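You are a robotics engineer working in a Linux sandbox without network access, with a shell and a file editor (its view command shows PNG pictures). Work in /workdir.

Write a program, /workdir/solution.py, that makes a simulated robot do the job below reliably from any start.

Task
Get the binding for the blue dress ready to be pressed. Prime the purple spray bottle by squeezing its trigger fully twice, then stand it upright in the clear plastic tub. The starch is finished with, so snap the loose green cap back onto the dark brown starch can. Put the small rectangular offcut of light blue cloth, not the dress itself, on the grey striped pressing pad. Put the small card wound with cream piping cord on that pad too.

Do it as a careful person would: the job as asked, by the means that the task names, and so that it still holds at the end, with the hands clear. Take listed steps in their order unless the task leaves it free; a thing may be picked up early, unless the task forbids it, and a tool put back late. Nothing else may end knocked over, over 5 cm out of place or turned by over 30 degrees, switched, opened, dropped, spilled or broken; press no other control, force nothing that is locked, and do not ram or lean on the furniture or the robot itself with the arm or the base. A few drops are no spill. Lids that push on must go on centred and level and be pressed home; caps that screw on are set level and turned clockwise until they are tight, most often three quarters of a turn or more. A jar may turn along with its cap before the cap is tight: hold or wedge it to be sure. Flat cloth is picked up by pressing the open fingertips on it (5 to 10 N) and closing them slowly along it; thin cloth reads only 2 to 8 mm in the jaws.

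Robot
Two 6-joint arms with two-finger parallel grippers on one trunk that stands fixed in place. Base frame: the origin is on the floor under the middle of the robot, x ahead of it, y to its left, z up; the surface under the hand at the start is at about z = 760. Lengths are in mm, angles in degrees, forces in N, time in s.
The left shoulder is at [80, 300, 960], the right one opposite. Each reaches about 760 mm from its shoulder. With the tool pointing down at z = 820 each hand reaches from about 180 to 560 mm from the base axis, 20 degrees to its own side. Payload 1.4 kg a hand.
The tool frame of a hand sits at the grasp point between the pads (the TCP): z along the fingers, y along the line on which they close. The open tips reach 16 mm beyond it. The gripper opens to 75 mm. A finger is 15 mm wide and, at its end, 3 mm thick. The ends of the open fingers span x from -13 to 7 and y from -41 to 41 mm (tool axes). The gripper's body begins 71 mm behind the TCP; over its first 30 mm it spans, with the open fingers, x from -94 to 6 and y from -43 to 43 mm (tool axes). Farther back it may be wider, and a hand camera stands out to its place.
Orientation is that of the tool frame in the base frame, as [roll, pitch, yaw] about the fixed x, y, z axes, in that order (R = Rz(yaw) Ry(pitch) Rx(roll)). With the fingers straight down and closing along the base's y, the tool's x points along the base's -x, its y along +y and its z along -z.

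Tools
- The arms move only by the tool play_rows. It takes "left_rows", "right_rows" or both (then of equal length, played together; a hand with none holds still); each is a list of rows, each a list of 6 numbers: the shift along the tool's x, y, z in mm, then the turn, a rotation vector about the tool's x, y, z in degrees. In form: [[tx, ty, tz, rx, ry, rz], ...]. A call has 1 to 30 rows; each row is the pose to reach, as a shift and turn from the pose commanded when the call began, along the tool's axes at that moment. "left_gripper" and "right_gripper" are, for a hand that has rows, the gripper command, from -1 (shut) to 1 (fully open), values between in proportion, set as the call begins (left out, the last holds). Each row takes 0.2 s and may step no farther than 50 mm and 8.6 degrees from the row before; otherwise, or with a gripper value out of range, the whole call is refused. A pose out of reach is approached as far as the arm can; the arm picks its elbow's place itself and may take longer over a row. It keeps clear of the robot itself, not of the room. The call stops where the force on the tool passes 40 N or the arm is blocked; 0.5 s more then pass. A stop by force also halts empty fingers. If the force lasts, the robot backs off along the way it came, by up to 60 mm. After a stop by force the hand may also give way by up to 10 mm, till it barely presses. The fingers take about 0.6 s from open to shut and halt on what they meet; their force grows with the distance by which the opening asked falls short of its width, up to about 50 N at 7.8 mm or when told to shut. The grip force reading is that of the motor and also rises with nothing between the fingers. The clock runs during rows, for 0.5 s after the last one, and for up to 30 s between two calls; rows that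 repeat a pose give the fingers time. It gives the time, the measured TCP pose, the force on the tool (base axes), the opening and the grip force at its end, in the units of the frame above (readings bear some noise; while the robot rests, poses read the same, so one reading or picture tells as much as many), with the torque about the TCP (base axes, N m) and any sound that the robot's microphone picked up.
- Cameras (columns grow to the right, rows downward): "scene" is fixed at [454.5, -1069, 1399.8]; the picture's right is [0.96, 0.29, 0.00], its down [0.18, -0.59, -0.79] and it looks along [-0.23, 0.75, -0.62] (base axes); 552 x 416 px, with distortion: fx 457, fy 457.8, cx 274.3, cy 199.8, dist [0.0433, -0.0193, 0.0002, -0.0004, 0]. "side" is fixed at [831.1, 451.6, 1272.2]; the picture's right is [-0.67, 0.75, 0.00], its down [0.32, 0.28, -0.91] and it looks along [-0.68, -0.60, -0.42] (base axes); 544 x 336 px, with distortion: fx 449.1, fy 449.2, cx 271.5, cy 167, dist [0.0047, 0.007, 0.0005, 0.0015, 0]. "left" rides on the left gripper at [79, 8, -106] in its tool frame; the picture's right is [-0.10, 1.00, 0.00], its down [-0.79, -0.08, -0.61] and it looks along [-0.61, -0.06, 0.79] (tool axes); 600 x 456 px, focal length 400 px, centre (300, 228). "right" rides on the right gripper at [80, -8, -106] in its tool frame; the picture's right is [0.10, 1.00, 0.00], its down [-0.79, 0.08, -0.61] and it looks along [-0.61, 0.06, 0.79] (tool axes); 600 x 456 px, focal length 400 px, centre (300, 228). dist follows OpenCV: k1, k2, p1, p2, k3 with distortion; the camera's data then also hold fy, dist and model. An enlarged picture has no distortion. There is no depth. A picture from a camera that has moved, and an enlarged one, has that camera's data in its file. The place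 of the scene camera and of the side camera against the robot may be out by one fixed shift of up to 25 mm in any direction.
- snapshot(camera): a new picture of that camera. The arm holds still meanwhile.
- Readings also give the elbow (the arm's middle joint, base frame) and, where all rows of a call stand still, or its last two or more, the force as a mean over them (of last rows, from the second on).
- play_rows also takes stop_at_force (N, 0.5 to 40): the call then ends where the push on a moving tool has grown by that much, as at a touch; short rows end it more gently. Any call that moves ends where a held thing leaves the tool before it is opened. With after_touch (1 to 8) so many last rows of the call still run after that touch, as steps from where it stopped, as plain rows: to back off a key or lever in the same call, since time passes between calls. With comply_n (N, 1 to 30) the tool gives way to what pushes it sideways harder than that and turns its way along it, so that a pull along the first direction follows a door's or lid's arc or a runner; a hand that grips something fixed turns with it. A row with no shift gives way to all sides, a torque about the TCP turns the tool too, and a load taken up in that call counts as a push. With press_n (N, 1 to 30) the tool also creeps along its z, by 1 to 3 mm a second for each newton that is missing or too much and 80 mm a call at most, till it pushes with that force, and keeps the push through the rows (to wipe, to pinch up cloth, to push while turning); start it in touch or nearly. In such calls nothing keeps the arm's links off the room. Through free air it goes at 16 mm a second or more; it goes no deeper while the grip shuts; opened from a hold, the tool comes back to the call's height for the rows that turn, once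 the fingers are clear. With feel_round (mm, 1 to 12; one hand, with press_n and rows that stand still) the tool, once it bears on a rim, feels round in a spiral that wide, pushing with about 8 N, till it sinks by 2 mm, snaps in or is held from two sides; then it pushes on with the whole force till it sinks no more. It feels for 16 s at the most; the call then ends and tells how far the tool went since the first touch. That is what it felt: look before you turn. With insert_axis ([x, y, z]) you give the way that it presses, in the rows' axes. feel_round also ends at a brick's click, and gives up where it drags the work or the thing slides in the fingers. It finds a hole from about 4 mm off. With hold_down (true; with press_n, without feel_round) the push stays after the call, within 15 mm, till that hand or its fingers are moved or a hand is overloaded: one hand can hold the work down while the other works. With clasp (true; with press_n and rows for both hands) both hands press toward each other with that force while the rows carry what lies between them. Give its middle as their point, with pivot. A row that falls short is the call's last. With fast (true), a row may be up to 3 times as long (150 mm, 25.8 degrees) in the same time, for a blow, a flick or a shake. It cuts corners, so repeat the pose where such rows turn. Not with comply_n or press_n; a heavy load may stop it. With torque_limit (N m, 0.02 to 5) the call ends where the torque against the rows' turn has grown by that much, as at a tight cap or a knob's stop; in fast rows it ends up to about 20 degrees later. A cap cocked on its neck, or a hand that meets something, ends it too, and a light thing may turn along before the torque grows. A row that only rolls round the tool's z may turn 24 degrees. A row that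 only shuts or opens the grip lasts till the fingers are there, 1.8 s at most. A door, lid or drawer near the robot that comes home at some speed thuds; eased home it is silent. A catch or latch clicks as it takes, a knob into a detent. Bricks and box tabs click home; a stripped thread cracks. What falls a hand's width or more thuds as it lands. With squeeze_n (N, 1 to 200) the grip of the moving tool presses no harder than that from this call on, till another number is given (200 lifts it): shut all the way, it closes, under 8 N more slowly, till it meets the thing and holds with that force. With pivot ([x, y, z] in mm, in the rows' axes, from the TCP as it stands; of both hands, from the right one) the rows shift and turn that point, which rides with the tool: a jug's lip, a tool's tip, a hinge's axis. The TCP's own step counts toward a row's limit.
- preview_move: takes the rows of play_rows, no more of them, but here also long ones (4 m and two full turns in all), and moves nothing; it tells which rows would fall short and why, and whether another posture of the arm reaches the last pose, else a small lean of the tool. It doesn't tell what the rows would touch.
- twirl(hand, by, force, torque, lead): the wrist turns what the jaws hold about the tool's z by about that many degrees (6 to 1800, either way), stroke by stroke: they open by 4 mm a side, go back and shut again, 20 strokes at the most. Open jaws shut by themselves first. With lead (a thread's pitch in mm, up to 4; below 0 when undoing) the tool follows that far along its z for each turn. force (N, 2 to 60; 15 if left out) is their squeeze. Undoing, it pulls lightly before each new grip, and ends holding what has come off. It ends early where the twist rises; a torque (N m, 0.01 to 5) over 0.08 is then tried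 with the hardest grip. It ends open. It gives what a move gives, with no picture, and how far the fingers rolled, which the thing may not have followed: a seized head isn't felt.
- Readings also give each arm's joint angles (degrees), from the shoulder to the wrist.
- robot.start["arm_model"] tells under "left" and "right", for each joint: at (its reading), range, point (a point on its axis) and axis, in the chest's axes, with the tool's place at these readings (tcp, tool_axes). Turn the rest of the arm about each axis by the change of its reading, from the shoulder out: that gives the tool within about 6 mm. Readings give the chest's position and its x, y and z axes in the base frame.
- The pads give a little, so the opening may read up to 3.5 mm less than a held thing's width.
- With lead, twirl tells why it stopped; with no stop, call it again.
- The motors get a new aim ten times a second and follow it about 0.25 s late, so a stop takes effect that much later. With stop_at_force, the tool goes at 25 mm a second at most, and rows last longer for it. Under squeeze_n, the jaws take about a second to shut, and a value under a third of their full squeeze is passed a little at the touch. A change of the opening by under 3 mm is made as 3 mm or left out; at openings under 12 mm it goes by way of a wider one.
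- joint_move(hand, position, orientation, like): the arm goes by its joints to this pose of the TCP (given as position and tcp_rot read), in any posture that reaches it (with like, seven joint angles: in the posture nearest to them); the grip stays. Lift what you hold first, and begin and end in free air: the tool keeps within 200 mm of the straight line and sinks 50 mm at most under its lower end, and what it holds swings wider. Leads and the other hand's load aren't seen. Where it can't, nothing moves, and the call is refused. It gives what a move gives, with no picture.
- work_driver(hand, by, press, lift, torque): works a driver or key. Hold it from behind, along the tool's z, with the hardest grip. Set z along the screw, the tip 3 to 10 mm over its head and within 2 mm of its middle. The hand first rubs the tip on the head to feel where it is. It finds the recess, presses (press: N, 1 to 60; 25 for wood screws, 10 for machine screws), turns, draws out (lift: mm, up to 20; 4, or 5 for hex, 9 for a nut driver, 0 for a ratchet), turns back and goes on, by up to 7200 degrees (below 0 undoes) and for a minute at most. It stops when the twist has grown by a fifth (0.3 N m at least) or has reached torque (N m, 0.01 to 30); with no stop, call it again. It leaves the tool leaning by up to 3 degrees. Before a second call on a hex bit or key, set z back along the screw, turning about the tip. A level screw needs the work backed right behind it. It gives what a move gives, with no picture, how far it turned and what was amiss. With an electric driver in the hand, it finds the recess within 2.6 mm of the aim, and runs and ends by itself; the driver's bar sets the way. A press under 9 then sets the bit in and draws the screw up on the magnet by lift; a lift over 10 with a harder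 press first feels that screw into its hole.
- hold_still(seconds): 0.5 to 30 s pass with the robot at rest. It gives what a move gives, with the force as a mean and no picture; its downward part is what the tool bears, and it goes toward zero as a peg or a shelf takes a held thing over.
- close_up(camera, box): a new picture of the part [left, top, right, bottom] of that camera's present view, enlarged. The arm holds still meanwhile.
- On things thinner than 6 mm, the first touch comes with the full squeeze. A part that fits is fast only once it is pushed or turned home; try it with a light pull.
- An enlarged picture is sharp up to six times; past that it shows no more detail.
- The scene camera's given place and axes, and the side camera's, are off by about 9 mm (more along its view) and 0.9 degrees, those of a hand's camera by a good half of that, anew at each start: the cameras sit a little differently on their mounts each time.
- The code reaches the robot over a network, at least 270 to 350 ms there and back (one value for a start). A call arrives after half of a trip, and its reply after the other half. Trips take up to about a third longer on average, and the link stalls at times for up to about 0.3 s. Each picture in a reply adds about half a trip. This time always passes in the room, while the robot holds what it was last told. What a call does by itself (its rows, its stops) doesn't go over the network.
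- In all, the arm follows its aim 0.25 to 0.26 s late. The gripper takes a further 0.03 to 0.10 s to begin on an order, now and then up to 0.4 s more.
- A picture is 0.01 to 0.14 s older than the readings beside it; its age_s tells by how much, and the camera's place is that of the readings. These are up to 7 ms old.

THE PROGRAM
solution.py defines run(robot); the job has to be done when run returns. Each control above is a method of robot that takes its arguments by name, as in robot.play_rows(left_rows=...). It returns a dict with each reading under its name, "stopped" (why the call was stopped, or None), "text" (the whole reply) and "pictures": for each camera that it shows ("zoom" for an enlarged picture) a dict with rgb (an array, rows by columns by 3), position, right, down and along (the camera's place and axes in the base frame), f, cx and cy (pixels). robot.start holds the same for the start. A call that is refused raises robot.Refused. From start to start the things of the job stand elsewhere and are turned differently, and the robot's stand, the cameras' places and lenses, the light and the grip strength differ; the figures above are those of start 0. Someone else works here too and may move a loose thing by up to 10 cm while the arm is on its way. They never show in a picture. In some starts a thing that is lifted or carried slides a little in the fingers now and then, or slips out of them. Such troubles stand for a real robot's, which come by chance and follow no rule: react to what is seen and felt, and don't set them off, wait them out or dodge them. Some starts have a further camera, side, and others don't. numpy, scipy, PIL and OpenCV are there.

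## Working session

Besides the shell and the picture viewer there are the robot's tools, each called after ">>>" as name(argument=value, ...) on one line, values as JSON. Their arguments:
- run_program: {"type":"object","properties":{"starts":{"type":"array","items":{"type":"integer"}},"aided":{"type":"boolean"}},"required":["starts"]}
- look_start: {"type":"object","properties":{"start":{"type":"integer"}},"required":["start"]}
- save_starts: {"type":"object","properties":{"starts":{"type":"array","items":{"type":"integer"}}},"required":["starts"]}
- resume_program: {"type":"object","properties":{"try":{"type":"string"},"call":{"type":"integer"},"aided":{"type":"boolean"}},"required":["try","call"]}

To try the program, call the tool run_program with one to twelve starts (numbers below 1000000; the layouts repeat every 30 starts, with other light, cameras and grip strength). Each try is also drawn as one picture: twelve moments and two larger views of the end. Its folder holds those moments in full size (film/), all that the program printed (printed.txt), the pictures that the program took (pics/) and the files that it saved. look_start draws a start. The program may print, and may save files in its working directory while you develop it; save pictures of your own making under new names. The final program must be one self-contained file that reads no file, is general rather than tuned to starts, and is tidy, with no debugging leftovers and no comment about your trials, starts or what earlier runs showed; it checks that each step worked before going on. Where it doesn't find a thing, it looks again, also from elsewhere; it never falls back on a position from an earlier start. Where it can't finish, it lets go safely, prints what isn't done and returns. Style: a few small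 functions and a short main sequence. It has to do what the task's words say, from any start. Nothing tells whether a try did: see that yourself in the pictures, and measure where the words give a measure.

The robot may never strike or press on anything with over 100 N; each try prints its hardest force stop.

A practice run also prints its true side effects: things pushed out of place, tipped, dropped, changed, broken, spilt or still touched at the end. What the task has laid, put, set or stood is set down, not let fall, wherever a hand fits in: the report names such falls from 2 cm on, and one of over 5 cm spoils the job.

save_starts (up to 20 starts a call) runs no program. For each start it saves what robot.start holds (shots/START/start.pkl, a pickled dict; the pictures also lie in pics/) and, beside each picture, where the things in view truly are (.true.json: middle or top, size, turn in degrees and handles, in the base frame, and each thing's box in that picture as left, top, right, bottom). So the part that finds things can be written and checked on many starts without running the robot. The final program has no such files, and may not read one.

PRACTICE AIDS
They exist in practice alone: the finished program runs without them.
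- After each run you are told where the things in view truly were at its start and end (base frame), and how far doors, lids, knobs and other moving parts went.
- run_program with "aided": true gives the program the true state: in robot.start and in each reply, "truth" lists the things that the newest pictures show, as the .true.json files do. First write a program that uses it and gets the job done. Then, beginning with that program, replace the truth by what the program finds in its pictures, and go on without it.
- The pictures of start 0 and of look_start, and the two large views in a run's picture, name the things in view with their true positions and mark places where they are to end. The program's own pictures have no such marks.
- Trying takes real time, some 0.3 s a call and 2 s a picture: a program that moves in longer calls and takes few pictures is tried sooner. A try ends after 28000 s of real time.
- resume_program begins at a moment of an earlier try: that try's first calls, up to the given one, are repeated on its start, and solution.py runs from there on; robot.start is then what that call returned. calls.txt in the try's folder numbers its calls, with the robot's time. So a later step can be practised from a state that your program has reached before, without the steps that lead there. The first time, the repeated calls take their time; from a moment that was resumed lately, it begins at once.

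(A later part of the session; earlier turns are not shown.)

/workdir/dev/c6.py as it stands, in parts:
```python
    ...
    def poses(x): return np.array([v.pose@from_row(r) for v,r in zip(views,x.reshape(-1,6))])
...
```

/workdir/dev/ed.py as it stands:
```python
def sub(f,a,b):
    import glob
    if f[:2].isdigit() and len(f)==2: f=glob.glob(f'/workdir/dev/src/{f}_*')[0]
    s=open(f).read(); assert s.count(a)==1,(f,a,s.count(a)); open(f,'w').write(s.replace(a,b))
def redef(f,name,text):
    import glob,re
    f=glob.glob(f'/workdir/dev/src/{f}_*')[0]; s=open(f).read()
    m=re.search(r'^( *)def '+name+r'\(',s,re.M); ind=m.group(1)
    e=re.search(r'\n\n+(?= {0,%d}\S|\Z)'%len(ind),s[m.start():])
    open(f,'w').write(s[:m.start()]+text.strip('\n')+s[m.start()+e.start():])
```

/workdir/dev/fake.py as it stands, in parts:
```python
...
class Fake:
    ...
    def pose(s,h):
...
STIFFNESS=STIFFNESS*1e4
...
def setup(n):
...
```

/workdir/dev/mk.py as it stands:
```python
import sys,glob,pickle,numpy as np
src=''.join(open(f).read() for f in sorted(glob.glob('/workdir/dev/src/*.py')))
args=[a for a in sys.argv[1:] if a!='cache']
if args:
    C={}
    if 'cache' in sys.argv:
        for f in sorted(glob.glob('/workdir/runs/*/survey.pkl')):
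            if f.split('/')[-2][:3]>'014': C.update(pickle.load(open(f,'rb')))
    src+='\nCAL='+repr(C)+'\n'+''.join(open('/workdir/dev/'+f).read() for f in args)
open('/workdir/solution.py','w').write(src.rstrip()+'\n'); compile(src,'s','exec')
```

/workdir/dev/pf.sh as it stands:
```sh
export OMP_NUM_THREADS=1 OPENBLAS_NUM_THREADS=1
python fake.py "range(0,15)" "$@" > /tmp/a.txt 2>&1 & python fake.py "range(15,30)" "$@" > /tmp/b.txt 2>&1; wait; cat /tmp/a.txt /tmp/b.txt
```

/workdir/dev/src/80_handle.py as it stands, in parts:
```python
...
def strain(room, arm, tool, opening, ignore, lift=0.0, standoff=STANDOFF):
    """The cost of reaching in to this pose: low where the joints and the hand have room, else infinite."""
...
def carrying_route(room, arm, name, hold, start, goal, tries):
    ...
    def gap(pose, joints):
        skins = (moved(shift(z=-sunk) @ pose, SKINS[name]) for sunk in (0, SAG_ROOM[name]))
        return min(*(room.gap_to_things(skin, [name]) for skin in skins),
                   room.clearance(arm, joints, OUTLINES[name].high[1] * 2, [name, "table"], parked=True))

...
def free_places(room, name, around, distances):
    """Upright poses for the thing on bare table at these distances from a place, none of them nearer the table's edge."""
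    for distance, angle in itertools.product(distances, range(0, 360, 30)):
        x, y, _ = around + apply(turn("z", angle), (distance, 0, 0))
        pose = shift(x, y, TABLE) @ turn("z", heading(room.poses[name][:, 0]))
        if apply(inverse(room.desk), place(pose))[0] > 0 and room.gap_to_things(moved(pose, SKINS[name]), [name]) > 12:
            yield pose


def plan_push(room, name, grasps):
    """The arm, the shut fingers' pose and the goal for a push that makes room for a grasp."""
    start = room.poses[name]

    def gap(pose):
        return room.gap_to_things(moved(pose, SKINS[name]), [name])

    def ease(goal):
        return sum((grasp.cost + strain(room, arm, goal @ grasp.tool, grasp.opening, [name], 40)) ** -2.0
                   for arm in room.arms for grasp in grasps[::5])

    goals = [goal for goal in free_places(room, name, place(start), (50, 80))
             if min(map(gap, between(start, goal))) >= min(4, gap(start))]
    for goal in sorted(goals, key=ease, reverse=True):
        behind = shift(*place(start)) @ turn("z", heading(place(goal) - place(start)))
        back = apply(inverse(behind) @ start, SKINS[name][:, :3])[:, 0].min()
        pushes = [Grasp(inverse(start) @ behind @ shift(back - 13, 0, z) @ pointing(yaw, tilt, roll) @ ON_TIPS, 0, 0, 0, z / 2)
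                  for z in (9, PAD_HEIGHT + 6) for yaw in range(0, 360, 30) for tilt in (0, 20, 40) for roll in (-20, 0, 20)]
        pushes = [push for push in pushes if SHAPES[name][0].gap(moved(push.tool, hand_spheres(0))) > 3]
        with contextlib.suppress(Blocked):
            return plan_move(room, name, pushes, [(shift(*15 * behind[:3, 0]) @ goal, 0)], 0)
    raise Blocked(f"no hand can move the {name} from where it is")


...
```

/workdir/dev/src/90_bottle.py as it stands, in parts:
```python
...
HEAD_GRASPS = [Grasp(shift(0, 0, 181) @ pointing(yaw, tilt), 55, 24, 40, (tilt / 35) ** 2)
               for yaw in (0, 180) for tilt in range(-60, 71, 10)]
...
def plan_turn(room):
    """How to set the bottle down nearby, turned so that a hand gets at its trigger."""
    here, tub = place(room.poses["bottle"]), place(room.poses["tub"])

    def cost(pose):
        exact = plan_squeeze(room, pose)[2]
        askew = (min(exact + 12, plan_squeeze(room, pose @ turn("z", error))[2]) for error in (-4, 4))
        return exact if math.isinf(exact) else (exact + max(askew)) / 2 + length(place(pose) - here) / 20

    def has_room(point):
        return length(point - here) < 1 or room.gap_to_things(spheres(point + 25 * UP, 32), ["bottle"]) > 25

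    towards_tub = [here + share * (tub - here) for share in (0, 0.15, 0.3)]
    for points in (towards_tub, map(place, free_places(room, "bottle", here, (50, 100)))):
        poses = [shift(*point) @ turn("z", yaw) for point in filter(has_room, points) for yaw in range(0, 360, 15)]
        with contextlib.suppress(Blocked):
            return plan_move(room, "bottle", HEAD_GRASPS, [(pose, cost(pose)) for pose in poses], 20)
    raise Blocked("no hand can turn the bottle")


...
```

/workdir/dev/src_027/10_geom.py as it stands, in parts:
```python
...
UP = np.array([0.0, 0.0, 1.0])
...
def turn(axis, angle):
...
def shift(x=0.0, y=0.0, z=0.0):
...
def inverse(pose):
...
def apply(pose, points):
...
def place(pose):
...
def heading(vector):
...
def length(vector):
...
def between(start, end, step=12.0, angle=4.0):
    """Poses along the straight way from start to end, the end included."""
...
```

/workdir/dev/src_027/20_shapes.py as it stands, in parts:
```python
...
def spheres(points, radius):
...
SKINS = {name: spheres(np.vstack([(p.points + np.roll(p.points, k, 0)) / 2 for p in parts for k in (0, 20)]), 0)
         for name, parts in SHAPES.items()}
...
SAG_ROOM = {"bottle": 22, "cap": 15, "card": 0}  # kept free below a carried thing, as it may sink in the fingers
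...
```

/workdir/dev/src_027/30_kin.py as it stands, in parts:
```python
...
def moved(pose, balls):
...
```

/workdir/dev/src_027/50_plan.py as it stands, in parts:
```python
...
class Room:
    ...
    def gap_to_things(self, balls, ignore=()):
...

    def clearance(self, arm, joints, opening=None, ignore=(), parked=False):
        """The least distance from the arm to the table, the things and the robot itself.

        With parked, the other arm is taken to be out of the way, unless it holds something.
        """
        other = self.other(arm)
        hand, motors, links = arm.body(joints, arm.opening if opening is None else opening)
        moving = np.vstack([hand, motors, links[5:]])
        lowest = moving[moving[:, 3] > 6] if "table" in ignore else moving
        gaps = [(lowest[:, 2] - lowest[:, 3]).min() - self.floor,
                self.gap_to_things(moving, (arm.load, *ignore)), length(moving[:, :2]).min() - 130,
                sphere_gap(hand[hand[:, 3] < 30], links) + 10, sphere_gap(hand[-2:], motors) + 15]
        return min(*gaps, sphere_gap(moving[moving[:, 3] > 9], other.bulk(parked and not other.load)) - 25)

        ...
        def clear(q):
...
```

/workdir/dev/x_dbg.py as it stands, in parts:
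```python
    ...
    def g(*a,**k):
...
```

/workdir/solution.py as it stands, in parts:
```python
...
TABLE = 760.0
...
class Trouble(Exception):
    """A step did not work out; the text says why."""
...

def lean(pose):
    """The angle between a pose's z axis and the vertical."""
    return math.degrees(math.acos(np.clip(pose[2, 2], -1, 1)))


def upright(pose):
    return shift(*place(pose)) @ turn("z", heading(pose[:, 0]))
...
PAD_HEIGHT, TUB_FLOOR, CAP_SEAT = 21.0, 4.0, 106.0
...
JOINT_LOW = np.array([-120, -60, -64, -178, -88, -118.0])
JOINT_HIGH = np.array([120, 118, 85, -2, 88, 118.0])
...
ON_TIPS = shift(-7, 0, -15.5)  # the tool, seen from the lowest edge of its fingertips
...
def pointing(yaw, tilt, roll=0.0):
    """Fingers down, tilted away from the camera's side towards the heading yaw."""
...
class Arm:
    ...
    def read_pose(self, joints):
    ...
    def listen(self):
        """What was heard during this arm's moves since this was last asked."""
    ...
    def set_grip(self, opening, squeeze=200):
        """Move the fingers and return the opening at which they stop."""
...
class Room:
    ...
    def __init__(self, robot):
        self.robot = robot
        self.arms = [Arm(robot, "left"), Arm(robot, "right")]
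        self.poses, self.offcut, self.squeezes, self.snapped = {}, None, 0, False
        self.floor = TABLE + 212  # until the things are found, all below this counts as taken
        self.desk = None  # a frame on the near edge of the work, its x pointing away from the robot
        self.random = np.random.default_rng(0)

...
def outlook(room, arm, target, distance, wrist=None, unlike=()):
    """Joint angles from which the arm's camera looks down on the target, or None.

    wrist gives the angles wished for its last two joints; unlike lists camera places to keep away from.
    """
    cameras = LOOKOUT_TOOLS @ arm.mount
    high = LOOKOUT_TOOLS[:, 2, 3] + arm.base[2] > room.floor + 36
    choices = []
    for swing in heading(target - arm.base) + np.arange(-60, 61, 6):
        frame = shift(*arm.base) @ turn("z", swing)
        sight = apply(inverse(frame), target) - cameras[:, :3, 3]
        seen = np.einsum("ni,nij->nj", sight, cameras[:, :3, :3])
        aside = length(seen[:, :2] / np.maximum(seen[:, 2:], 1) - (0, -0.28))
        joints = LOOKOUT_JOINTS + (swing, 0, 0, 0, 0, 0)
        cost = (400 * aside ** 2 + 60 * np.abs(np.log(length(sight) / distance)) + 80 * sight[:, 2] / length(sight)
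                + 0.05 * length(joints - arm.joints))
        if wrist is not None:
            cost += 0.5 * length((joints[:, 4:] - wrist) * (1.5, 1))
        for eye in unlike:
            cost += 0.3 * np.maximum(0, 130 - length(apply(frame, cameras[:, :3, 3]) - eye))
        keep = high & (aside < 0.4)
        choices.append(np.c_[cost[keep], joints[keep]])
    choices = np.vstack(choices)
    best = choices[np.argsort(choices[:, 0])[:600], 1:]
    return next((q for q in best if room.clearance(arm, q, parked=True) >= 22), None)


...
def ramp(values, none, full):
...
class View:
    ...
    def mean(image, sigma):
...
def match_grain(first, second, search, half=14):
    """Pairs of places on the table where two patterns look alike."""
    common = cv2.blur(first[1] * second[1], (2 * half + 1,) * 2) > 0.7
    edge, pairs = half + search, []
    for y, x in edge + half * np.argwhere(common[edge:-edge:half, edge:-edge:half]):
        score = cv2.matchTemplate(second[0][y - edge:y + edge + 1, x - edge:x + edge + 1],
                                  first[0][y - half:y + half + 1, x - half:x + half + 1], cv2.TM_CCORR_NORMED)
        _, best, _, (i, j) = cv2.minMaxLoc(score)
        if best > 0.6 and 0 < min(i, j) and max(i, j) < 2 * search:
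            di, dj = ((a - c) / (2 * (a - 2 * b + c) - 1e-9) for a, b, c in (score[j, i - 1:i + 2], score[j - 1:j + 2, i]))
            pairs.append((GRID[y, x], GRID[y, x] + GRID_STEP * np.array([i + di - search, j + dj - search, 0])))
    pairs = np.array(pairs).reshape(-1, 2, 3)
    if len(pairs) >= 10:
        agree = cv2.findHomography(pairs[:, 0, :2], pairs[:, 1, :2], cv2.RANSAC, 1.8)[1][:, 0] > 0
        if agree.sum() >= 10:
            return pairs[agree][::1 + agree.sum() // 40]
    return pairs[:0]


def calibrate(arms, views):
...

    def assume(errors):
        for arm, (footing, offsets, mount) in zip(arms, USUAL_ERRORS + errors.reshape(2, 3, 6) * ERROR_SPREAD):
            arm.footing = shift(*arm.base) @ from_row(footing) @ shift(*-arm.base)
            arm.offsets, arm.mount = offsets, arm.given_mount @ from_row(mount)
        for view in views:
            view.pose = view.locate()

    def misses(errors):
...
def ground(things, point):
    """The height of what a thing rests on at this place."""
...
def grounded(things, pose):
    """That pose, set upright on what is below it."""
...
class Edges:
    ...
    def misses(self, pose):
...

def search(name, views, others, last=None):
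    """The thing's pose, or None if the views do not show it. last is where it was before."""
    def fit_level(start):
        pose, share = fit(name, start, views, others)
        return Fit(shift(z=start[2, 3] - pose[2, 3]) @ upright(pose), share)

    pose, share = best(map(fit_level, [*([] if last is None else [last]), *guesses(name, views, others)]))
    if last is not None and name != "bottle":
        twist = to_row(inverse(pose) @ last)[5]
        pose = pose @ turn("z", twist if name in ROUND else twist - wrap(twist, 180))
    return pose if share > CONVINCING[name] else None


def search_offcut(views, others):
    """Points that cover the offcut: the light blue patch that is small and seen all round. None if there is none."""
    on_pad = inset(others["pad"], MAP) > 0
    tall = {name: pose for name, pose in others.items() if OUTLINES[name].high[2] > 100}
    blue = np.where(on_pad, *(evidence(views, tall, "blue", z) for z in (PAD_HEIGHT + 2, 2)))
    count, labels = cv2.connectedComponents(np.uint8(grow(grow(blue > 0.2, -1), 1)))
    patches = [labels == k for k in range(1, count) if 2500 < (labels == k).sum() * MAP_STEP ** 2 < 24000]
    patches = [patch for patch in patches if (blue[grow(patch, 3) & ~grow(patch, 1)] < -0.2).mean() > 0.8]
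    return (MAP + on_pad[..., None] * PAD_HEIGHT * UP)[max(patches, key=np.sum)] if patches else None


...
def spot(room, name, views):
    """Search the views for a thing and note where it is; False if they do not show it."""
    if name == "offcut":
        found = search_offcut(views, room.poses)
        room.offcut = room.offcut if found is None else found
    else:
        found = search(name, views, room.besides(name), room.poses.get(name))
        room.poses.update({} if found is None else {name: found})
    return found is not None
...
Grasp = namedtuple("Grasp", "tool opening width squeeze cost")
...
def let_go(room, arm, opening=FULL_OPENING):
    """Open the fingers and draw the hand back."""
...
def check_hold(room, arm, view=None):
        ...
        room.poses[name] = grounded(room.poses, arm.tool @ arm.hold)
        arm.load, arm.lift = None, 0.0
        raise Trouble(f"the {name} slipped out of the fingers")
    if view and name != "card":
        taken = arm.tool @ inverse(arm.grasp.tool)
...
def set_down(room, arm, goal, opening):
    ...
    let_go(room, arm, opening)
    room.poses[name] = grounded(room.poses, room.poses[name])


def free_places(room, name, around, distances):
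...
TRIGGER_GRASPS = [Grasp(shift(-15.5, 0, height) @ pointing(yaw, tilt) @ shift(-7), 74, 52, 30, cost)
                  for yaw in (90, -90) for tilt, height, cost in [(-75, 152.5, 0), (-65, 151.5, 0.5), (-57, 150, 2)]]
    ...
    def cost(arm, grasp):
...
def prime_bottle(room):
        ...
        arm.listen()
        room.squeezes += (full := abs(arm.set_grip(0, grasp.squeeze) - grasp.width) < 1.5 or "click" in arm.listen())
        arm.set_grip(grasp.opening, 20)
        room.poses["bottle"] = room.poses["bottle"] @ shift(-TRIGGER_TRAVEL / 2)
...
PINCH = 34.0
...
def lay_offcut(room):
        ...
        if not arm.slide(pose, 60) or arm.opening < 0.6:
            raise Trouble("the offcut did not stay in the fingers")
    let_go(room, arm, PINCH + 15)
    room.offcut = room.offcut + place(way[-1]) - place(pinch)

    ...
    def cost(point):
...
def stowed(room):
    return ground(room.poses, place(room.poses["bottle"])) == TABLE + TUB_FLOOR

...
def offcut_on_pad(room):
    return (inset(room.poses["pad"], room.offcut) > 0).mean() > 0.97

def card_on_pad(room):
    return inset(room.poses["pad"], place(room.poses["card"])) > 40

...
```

```bash
cd /workdir/dev; cat > mc3.py <<'E'
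import sys
sys.argv,args=sys.argv[:1],sys.argv[1:]
exec(open('/workdir/dev/fake.py').read().split("if __name__")[0])
for n in eval(args[0]):
  for rep in eval(args[1]):
    rng=np.random.default_rng(n*1000+rep)
    room=setup(n); OUT.clear(); t=time.time(); P=room.poses
    for name in ('bottle','can','cap'):
        while True:
            c=shift(*apply(turn('z',rng.uniform(0,360)),(rng.uniform(30,100),0,0)))@P[name]@turn('z',rng.uniform(-180,180))
            if room.gap_to_things(moved(c,SKINS[name]),[name])>8 and apply(inverse(room.desk),place(c))[0]>-20: break
        P[name]=c
    d=' '.join(f"{k}{place(P[k])[:2]}y{heading(P[k][:,0]):.0f}" for k in ('bottle','can','cap'))
    for step in (prime_bottle,stow_bottle,cap_can):
        try: step(room)
        except Trouble as e:
            OUT.append(f"!!{step.__name__}: {e} {d}"); break
    print(n,rep,*OUT,f'{time.time()-t:.0f}s',flush=True)
E
export OMP_NUM_THREADS=1 OPENBLAS_NUM_THREADS=1; timeout 570 python mc3.py "range(0,15)" "range(3)" > m3a.txt 2>&1 & timeout 570 python mc3.py "range(15,30)" "range(3)" > m3b.txt 2>&1; wait; cat m3a.txt m3b.txt | wc -l; cat m3a.txt m3b.txt | grep -E '!!|Error'
```

```text
76
1 2 botL30/g40/f38 h18 botL65/g40/f14 !!stow_bottle: no hand can move the bottle from where it is bottle[456. 191.]y-64 can[362.  53.]y-87 cap[404. 172.]y99 65s
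6 0 botR30/g40/f42 !!prime_bottle: there is no clear way for the bottle bottle[427. -93.]y170 can[395. -27.]y57 cap[415.  60.]y-63 9s
```

```bash
cd /workdir/dev; cat > q2.py <<'E'
import sys
sys.argv=['x','[1]','[2]']
exec(open('mc3.py').read())
print(place(P['bottle']),heading(P['bottle'][:,0]),place(P['tub']),room.gap_to_things(moved(P['bottle'],SKINS['bottle']),['bottle']))
for arm in room.arms: print([round(min(99,strain(room,arm,P['bottle']@g.tool,g.opening,['bottle'],90))) for g in HEAD_GRASPS])
for z in range(0,90,6): print(z,[round(room.gap_to_things(moved(shift(z=z-s)@P['bottle'],SKINS['bottle']),['bottle']),1) for s in (0,22)],end='; ')
E
python q2.py
```

```text
1 2 botL30/g40/f38 h18 botL65/g40/f14 !!stow_bottle: no hand can move the bottle from where it is bottle[456. 191.]y-64 can[362.  53.]y-87 cap[404. 172.]y99 59s
[442. 187. 760.] 14.952699116584457 [410. 280. 760.] -5.0
[99, 99, 99, 99, 99, 99, 99, 99, 10, 7, 7, 7, 7, 7, 99, 99, 99, 99, 99, 99, 99, 99, 99, 99, 99, 99, 99, 99]
[99, 99, 99, 99, 99, 99, 99, 99, 99, 99, 99, 99, 27, 17, 99, 99, 99, 99, 99, 99, 99, 99, 99, 99, 99, 99, 99, 99]
0 [-5.0, -9.5]; 6 [-11.0, -12.4]; 12 [-12.4, -12.4]; 18 [-11.0, -6.5]; 24 [-8.8, -7.0]; 30 [-4.0, -12.4]; 36 [2.0, -12.4]; 42 [8.0, -10.6]; 48 [14.0, -8.0]; 54 [20.0, -2.0]; 60 [26.0, 4.0]; 66 [30.7, 10.0]; 72 [34.2, 16.0]; 78 [38.3, 22.0]; 84 [40.0, 28.0]; 
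```

```bash
cd /workdir/dev; cat > e8.py <<'E'
from ed import *
sub('50','''    def clearance(self''','''    def gap_round(self, name, pose):
        """The least distance from a thing in this pose to the others."""
        return self.gap_to_things(moved(pose, SKINS[name]), [name])

    def clearance(self''')
sub('80','''        skins = (moved(shift(z=-sunk) @ pose, SKINS[name]) for sunk in (0, SAG_ROOM[name]))
        return min(*(room.gap_to_things(skin, [name]) for skin in skins),
''','''        return min(room.gap_round(name, pose), room.gap_round(name, shift(z=-SAG_ROOM[name]) @ pose),
''')
sub('80','room.gap_to_things(moved(pose, SKINS[name]), [name]) > 12','room.gap_round(name, pose) > 12')
sub('80','''    def gap(pose):
        return room.gap_to_things(moved(pose, SKINS[name]), [name])

''','')
sub('80','if min(map(gap, between(start, goal))) >= min(4, gap(start))]','if min(room.gap_round(name, pose) for pose in between(start, goal)) >= min(4, room.gap_round(name, start))]')
sub('90','''    def has_room(point):
        return length(point - here) < 1 or room.gap_to_things(spheres(point + 25 * UP, 32), ["bottle"]) > 25
''','''    def has_room(pose):
        return room.gap_round("bottle", pose) > min(25, 3 + length(place(pose) - here))
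''')
sub('90','''        poses = [shift(*point) @ turn("z", yaw) for point in filter(has_room, points) for yaw in range(0, 360, 15)]
''','''        poses = filter(has_room, [shift(*point) @ turn("z", yaw) for point in points for yaw in range(0, 360, 15)])
''')
E
python e8.py; bash pf.sh prime_bottle stow_bottle cap_can lay_offcut lay_card | awk '{print $1,$2,$3,$4,$NF} /!!|Error/{print}' | paste - - -
```

```text
0 botR20/g40/f40 h18 botR65/g40/f24 14s	1 botL57/g40/f31 botL30/g40/f51 h88 18s	2 botR50/g40/f56 h18 botL65/g40/f18 17s
3 botL30/g40/f38 h18 botL65/g40/f23 24s	4 botL30/g40/f49 h18 botL65/g40/f23 12s	5 botR40/g40/f38 h18 botR65/g40/f13 20s
6 botR40/g40/f49 h18 botR65/g35/f14 8s	7 botL30/g40/f44 h18 botL65/g38/f23 17s	8 botL30/g40/f43 h18 botL65/g40/f22 13s
9 botL30/g40/f43 h18 botL65/g40/f20 16s	10 botL30/g40/f51 h18 botL65/g40/f20 12s	11 botR60/g40/f32 h18 botL65/g40/f18 17s
12 botL30/g40/f49 h18 botL65/g40/f23 12s	13 botR50/g40/f39 h18 botL65/g32/f20 15s	14 botL65/g40/f21 botL30/g40/f45 h88 12s
15 botL57/g40/f31 botL30/g40/f50 h88 16s	16 botL57/g40/f31 botL30/g40/f50 h88 11s	17 botL30/g40/f49 h18 botL57/g40/f31 21s
18 botR61/g40/f49 h18 botL65/g39/f21 20s	19 botL57/g40/f30 botL30/g40/f44 h88 17s	20 botL40/g40/f37 h18 botL65/g40/f19 24s
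21 botL40/g40/f41 h18 botL65/g40/f16 13s	22 botL30/g40/f48 h18 botL57/g40/f31 10s	23 botL50/g40/f41 h18 botL65/g40/f23 14s
24 botL30/g40/f45 h18 botL65/g40/f18 17s	25 botR50/g40/f43 h18 botL65/g40/f11 16s	26 botL40/g40/f48 h18 botL65/g40/f18 13s
27 botL65/g40/f13 botL40/g40/f52 h88 14s	28 botL30/g40/f49 h18 botL65/g39/f23 10s	29 botR50/g40/f73 h18 botL65/g40/f23 9s
```

```bash
cd /workdir/dev; cat > e9.py <<'E'
from ed import *
sub('50','''        self.floor = TABLE + 212''','''        self.fallen = set()  # things that slipped out of the fingers and have yet to be set down properly
        self.floor = TABLE + 212''')
sub('80','''        arm.load, arm.lift = None, 0.0
        raise''','''        arm.load, arm.lift = None, 0.0
        room.fallen.add(name)
        raise''')
sub('80','''    room.poses[name] = grounded(room.poses, room.poses[name])
''','''    room.poses[name] = grounded(room.poses, room.poses[name])
    room.fallen.discard(name)
''')
sub('94','''            raise Trouble("the offcut did not stay in the fingers")
    let_go(room, arm, PINCH + 15)
''','''            room.fallen.add("offcut")
            raise Trouble("the offcut did not stay in the fingers")
    let_go(room, arm, PINCH + 15)
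    room.fallen.discard("offcut")
''')
sub('99','''    return ground(room.poses, place(room.poses["bottle"])) == TABLE + TUB_FLOOR''','''    return ground(room.poses, place(room.poses["bottle"])) == TABLE + TUB_FLOOR and "bottle" not in room.fallen''')
sub('99','''.mean() > 0.97''','''.mean() > 0.97 and "offcut" not in room.fallen''')
sub('99','''place(room.poses["card"])) > 40''','''place(room.poses["card"])) > 40 and "card" not in room.fallen''')
sub('70','''        assume(errors)
    return np.abs(misses(errors))
''','''        assume(errors)
''')
E
python e9.py; python mk.py; cat > unused.py <<'E'
import ast,re,collections
s=open('/workdir/solution.py').read(); t=ast.parse(s)
loads=collections.Counter(n.id for n in ast.walk(t) if isinstance(n,ast.Name) and isinstance(n.ctx,ast.Load))
attrs=collections.Counter(n.attr for n in ast.walk(t) if isinstance(n,ast.Attribute) and isinstance(n.ctx,ast.Load))
for n in ast.walk(t):
    if isinstance(n,(ast.FunctionDef,ast.ClassDef)) and not loads[n.name] and not attrs[n.name] and n.name!='__init__': print('def',n.name)
    if isinstance(n,ast.Attribute) and isinstance(n.ctx,ast.Store) and not attrs[n.attr]: print('attr',n.attr)
    if isinstance(n,ast.alias) and not loads[n.asname or n.name]: print('import',n.name)
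    if isinstance(n,(ast.FunctionDef,ast.Module)):
        L={m.id for m in ast.walk(n) if isinstance(m,ast.Name) and isinstance(m.ctx,ast.Load)}
        S={m.id for m in ast.walk(n) if isinstance(m,ast.Name) and isinstance(m.ctx,ast.Store)}|{m.arg for m in ast.walk(n) if isinstance(m,ast.arg)}
        if S-L-{'_','self'}: print('var',getattr(n,'name','module'),S-L-{'_'})
    if isinstance(n,ast.FunctionDef) and n.end_lineno-n.lineno>24: print('long',n.name,n.end_lineno-n.lineno+1)
for i,l in enumerate(s.split('\n')):
    if len(l)>120: print(i+1,len(l),l.strip()[:150])
E
python unused.py
```

```text
def lean
long outline 27
long carrying_route 36
def run
246 122 return np.array([0, 0.35, 0, -0.6, -0.25, 0]) * np.sin(np.radians([0, joints[1], 0, joints[1:4].sum(), joints[4], 0]))
386 124 return self.read_pose(np.clip(joints + self.lift * np.array(levers) / STIFFNESS, JOINT_LOW + 0.5, JOINT_HIGH - 0.5))
644 121 "cream": lambda r, b, light: (ramp(r - b, 0.46, 0.54) * ramp(r + b, -0.09, -0.14) * ramp(np.abs(r - 0.25), 0.2, 0.14)
731 123 di, dj = ((a - c) / (2 * (a - 2 * b + c) - 1e-9) for a, b, c in (score[j, i - 1:i + 2], score[j - 1:j + 2, i]))
1237 122 """Carry the load to that offset from its goal on the target, following the target if it was moved. Gives the goal."""
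1268 122 """Upright poses for the thing on bare table at these distances from a place, none of them nearer the table's edge."""
1289 127 pushes = [Grasp(inverse(start) @ behind @ shift(back - 13, 0, z) @ pointing(yaw, tilt, roll) @ ON_TIPS, 0, 0, 0, z / 2)
1290 125 for z in (9, PAD_HEIGHT + 6) for yaw in range(0, 360, 30) for tilt in (0, 20, 40) for roll in (-20, 0, 20)]
1344 123 return min(((arm, grasp, cost(arm, grasp)) for arm in room.arms for grasp in TRIGGER_GRASPS), key=lambda plan: plan[2])
```

```bash
cd /workdir/dev; cat > e10.py <<'E'
from ed import *
LEAN='''def lean(pose):
    """The angle between a pose's z axis and the vertical."""
    return math.degrees(math.acos(np.clip(pose[2, 2], -1, 1)))


'''
sub('10',LEAN,'')
for f in ('x_dbg.py',): s=open(f).read(); open(f,'w').write(LEAN+s)
open('lib.py','a').write('\n'+LEAN)
sub('30','''    return np.array([0, 0.35, 0, -0.6, -0.25, 0]) * np.sin(np.radians([0, joints[1], 0, joints[1:4].sum(), joints[4], 0]))
''','''    slants = np.radians([0, joints[1], 0, joints[1:4].sum(), joints[4], 0])
    return np.array([0, 0.35, 0, -0.6, -0.25, 0]) * np.sin(slants)
''')
sub('40','''        return self.read_pose(np.clip(joints + self.lift * np.array(levers) / STIFFNESS, JOINT_LOW + 0.5, JOINT_HIGH - 0.5))
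''','''        bent = joints + self.lift * np.array(levers) / STIFFNESS
        return self.read_pose(bent.clip(JOINT_LOW + 0.5, JOINT_HIGH - 0.5))
''')
sub('60','''(ramp(r - b, 0.46, 0.54) * ramp(r + b, -0.09, -0.14) * ramp(np.abs(r - 0.25), 0.2, 0.14)
''','''(ramp(r - b, 0.46, 0.54) * ramp(r + b, -0.09, -0.14)
                                  * ramp(np.abs(r - 0.25), 0.2, 0.14)
''')
sub('70','''        _, best, _, (i, j) = cv2.minMaxLoc(score)
        if best > 0.6 and''','''        _, peak, _, (i, j) = cv2.minMaxLoc(score)
        if peak > 0.6 and''')
sub('70','''            di, dj = ((a - c) / (2 * (a - 2 * b + c) - 1e-9) for a, b, c in (score[j, i - 1:i + 2], score[j - 1:j + 2, i]))
''','''            di, dj = ((a - c) / (2 * (a - 2 * b + c) - 1e-9)
                      for a, b, c in (score[j, i - 1:i + 2], score[j - 1:j + 2, i]))
''')
sub('50','''    best = choices[np.argsort(choices[:, 0])[:600], 1:]
    return next((q for q in best if''','''    ranked = choices[np.argsort(choices[:, 0])[:600], 1:]
    return next((q for q in ranked if''')
sub('80','"""Carry the load to that offset from its goal on the target, following the target if it was moved. Gives the goal."""','"""Carry the load to that offset from its goal on the target, which may have been moved. Gives the goal."""')
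sub('80','''"""Upright poses for the thing on bare table at these distances from a place, none of them nearer the table's edge."""''','''"""Upright poses for the thing on bare table at these distances from a place, away from the table's edge."""''')
sub('80','''        pushes = [Grasp(inverse(start) @ behind @ shift(back - 13, 0, z) @ pointing(yaw, tilt, roll) @ ON_TIPS, 0, 0, 0, z / 2)
                  for z in (9, PAD_HEIGHT + 6) for yaw in range(0, 360, 30) for tilt in (0, 20, 40) for roll in (-20, 0, 20)]
''','''        tips = inverse(start) @ behind @ shift(back - 13)
        pushes = [Grasp(tips @ shift(z=z) @ pointing(*angles) @ ON_TIPS, 0, 0, 0, z / 2) for z in (9, PAD_HEIGHT + 6)
                  for angles in itertools.product(range(0, 360, 30), (0, 20, 40), (-20, 0, 20))]
''')
sub('90','''    return min(((arm, grasp, cost(arm, grasp)) for arm in room.arms for grasp in TRIGGER_GRASPS), key=lambda plan: plan[2])
''','''    plans = [(arm, grasp, cost(arm, grasp)) for arm in room.arms for grasp in TRIGGER_GRASPS]
    return min(plans, key=lambda plan: plan[2])
''')
sub('90','''        room.squeezes += (full := abs(arm.set_grip(0, grasp.squeeze) - grasp.width) < 1.5 or "click" in arm.listen())
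''','''        full = abs(arm.set_grip(0, grasp.squeeze) - grasp.width) < 1.5 or "click" in arm.listen()
        room.squeezes += full
''')
sub('75','def search(name, views, others, last=None):','def find(name, views, others, last=None):')
sub('75','def search_offcut(','def find_offcut(')
sub('78','search_offcut(views','find_offcut(views')
sub('78','found = search(name','found = find(name')
E
python e10.py; python mk.py; python unused.py; python fake.py "[27,5]" prime_bottle stow_bottle cap_can lay_offcut lay_card; grep -nE 'open\(|pickle|say\(|truth|#' ../solution.py
```

```text
long outline 27
long carrying_route 36
def run
27 botL65/g40/f13 botL40/g40/f52 h88 capR15/g38/f35 h151 cloR25/f37 carL28/g27/f12 carR30/g36/f33 h84 16s
5 botR40/g40/f38 h18 botR65/g40/f13 botL40/g40/f44 h88 capR5/g14/f39 h151 cloR15/f38 carR10/g14/f49 h37 19s
30:# ---------------------------------------------------------------- geometry
91:# ---------------------------------------------------------------- shapes of the things
150:# Each thing's origin is the middle of its foot. The bottle's nozzle points along its -x.
179:SAG_ROOM = {"bottle": 22, "cap": 15, "card": 0}  # kept free below a carried thing, as it may sink in the fingers
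188:# ---------------------------------------------------------------- the arms' build
198:STIFFNESS = np.array([80, 80, 80, 10, 10, 10]) * 1000 * math.pi / 180  # N mm per degree
201:ON_TIPS = shift(-7, 0, -15.5)  # the tool, seen from the lowest edge of its fingertips
202:# A finger's sections: tool z, how far it extends towards -x, and its thickness.
281:# ---------------------------------------------------------------- moving an arm
300:        self.lift, self.bearing = 0.0, np.zeros(3)  # the upward force that the hand exerts, and where on the tool
461:# ---------------------------------------------------------------- keeping clear
470:        self.fallen = set()  # things that slipped out of the fingers and have yet to be set down properly
471:        self.floor = TABLE + 212  # until the things are found, all below this counts as taken
472:        self.desk = None  # a frame on the near edge of the work, its x pointing away from the robot
588:# ---------------------------------------------------------------- pictures
630:# How well a tint (red, blue, light), taken against that of the cloth, fits each colour.
696:# ---------------------------------------------------------------- learning the arms' errors
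700:# An arm's errors: the shift and turn of its foot, the offsets of its joints, the shift and turn of its camera.
767:# ---------------------------------------------------------------- finding the things
771:# What gives a thing away: the size of a patch, and colours, each at a height and a distance from its axis.
780:IN_SHADOW = {"card": 12}  # the height below which a thing is too dark to show its colour
782:# The share of its outline that has to lie on edges for a thing to count as found, and as still in its place.
785:# How far a fit may shift and turn a thing: on the table, as one nearby camera sees it there, and in the fingers.
915:            # The unit of distance in this picture: close by, the shapes' own errors show as more than a pixel.
979:# ---------------------------------------------------------------- looking
1082:# ---------------------------------------------------------------- taking, carrying and setting down
1086:# The tool's pose in the thing's frame, the opening to come in with, the thing's width there, the squeeze, a cost.
1320:# ---------------------------------------------------------------- the spray bottle
1325:# One finger on the trigger and one behind the collar, their straight edges just below the head's tail.
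1413:# ---------------------------------------------------------------- the cap
1470:# ---------------------------------------------------------------- the offcut and the card
1473:# Across the cord, not across the card's edges.
1569:# ---------------------------------------------------------------- the job
1591:# Each step: what it is for, how it is done, how it is checked, and the things to look at for that.
```

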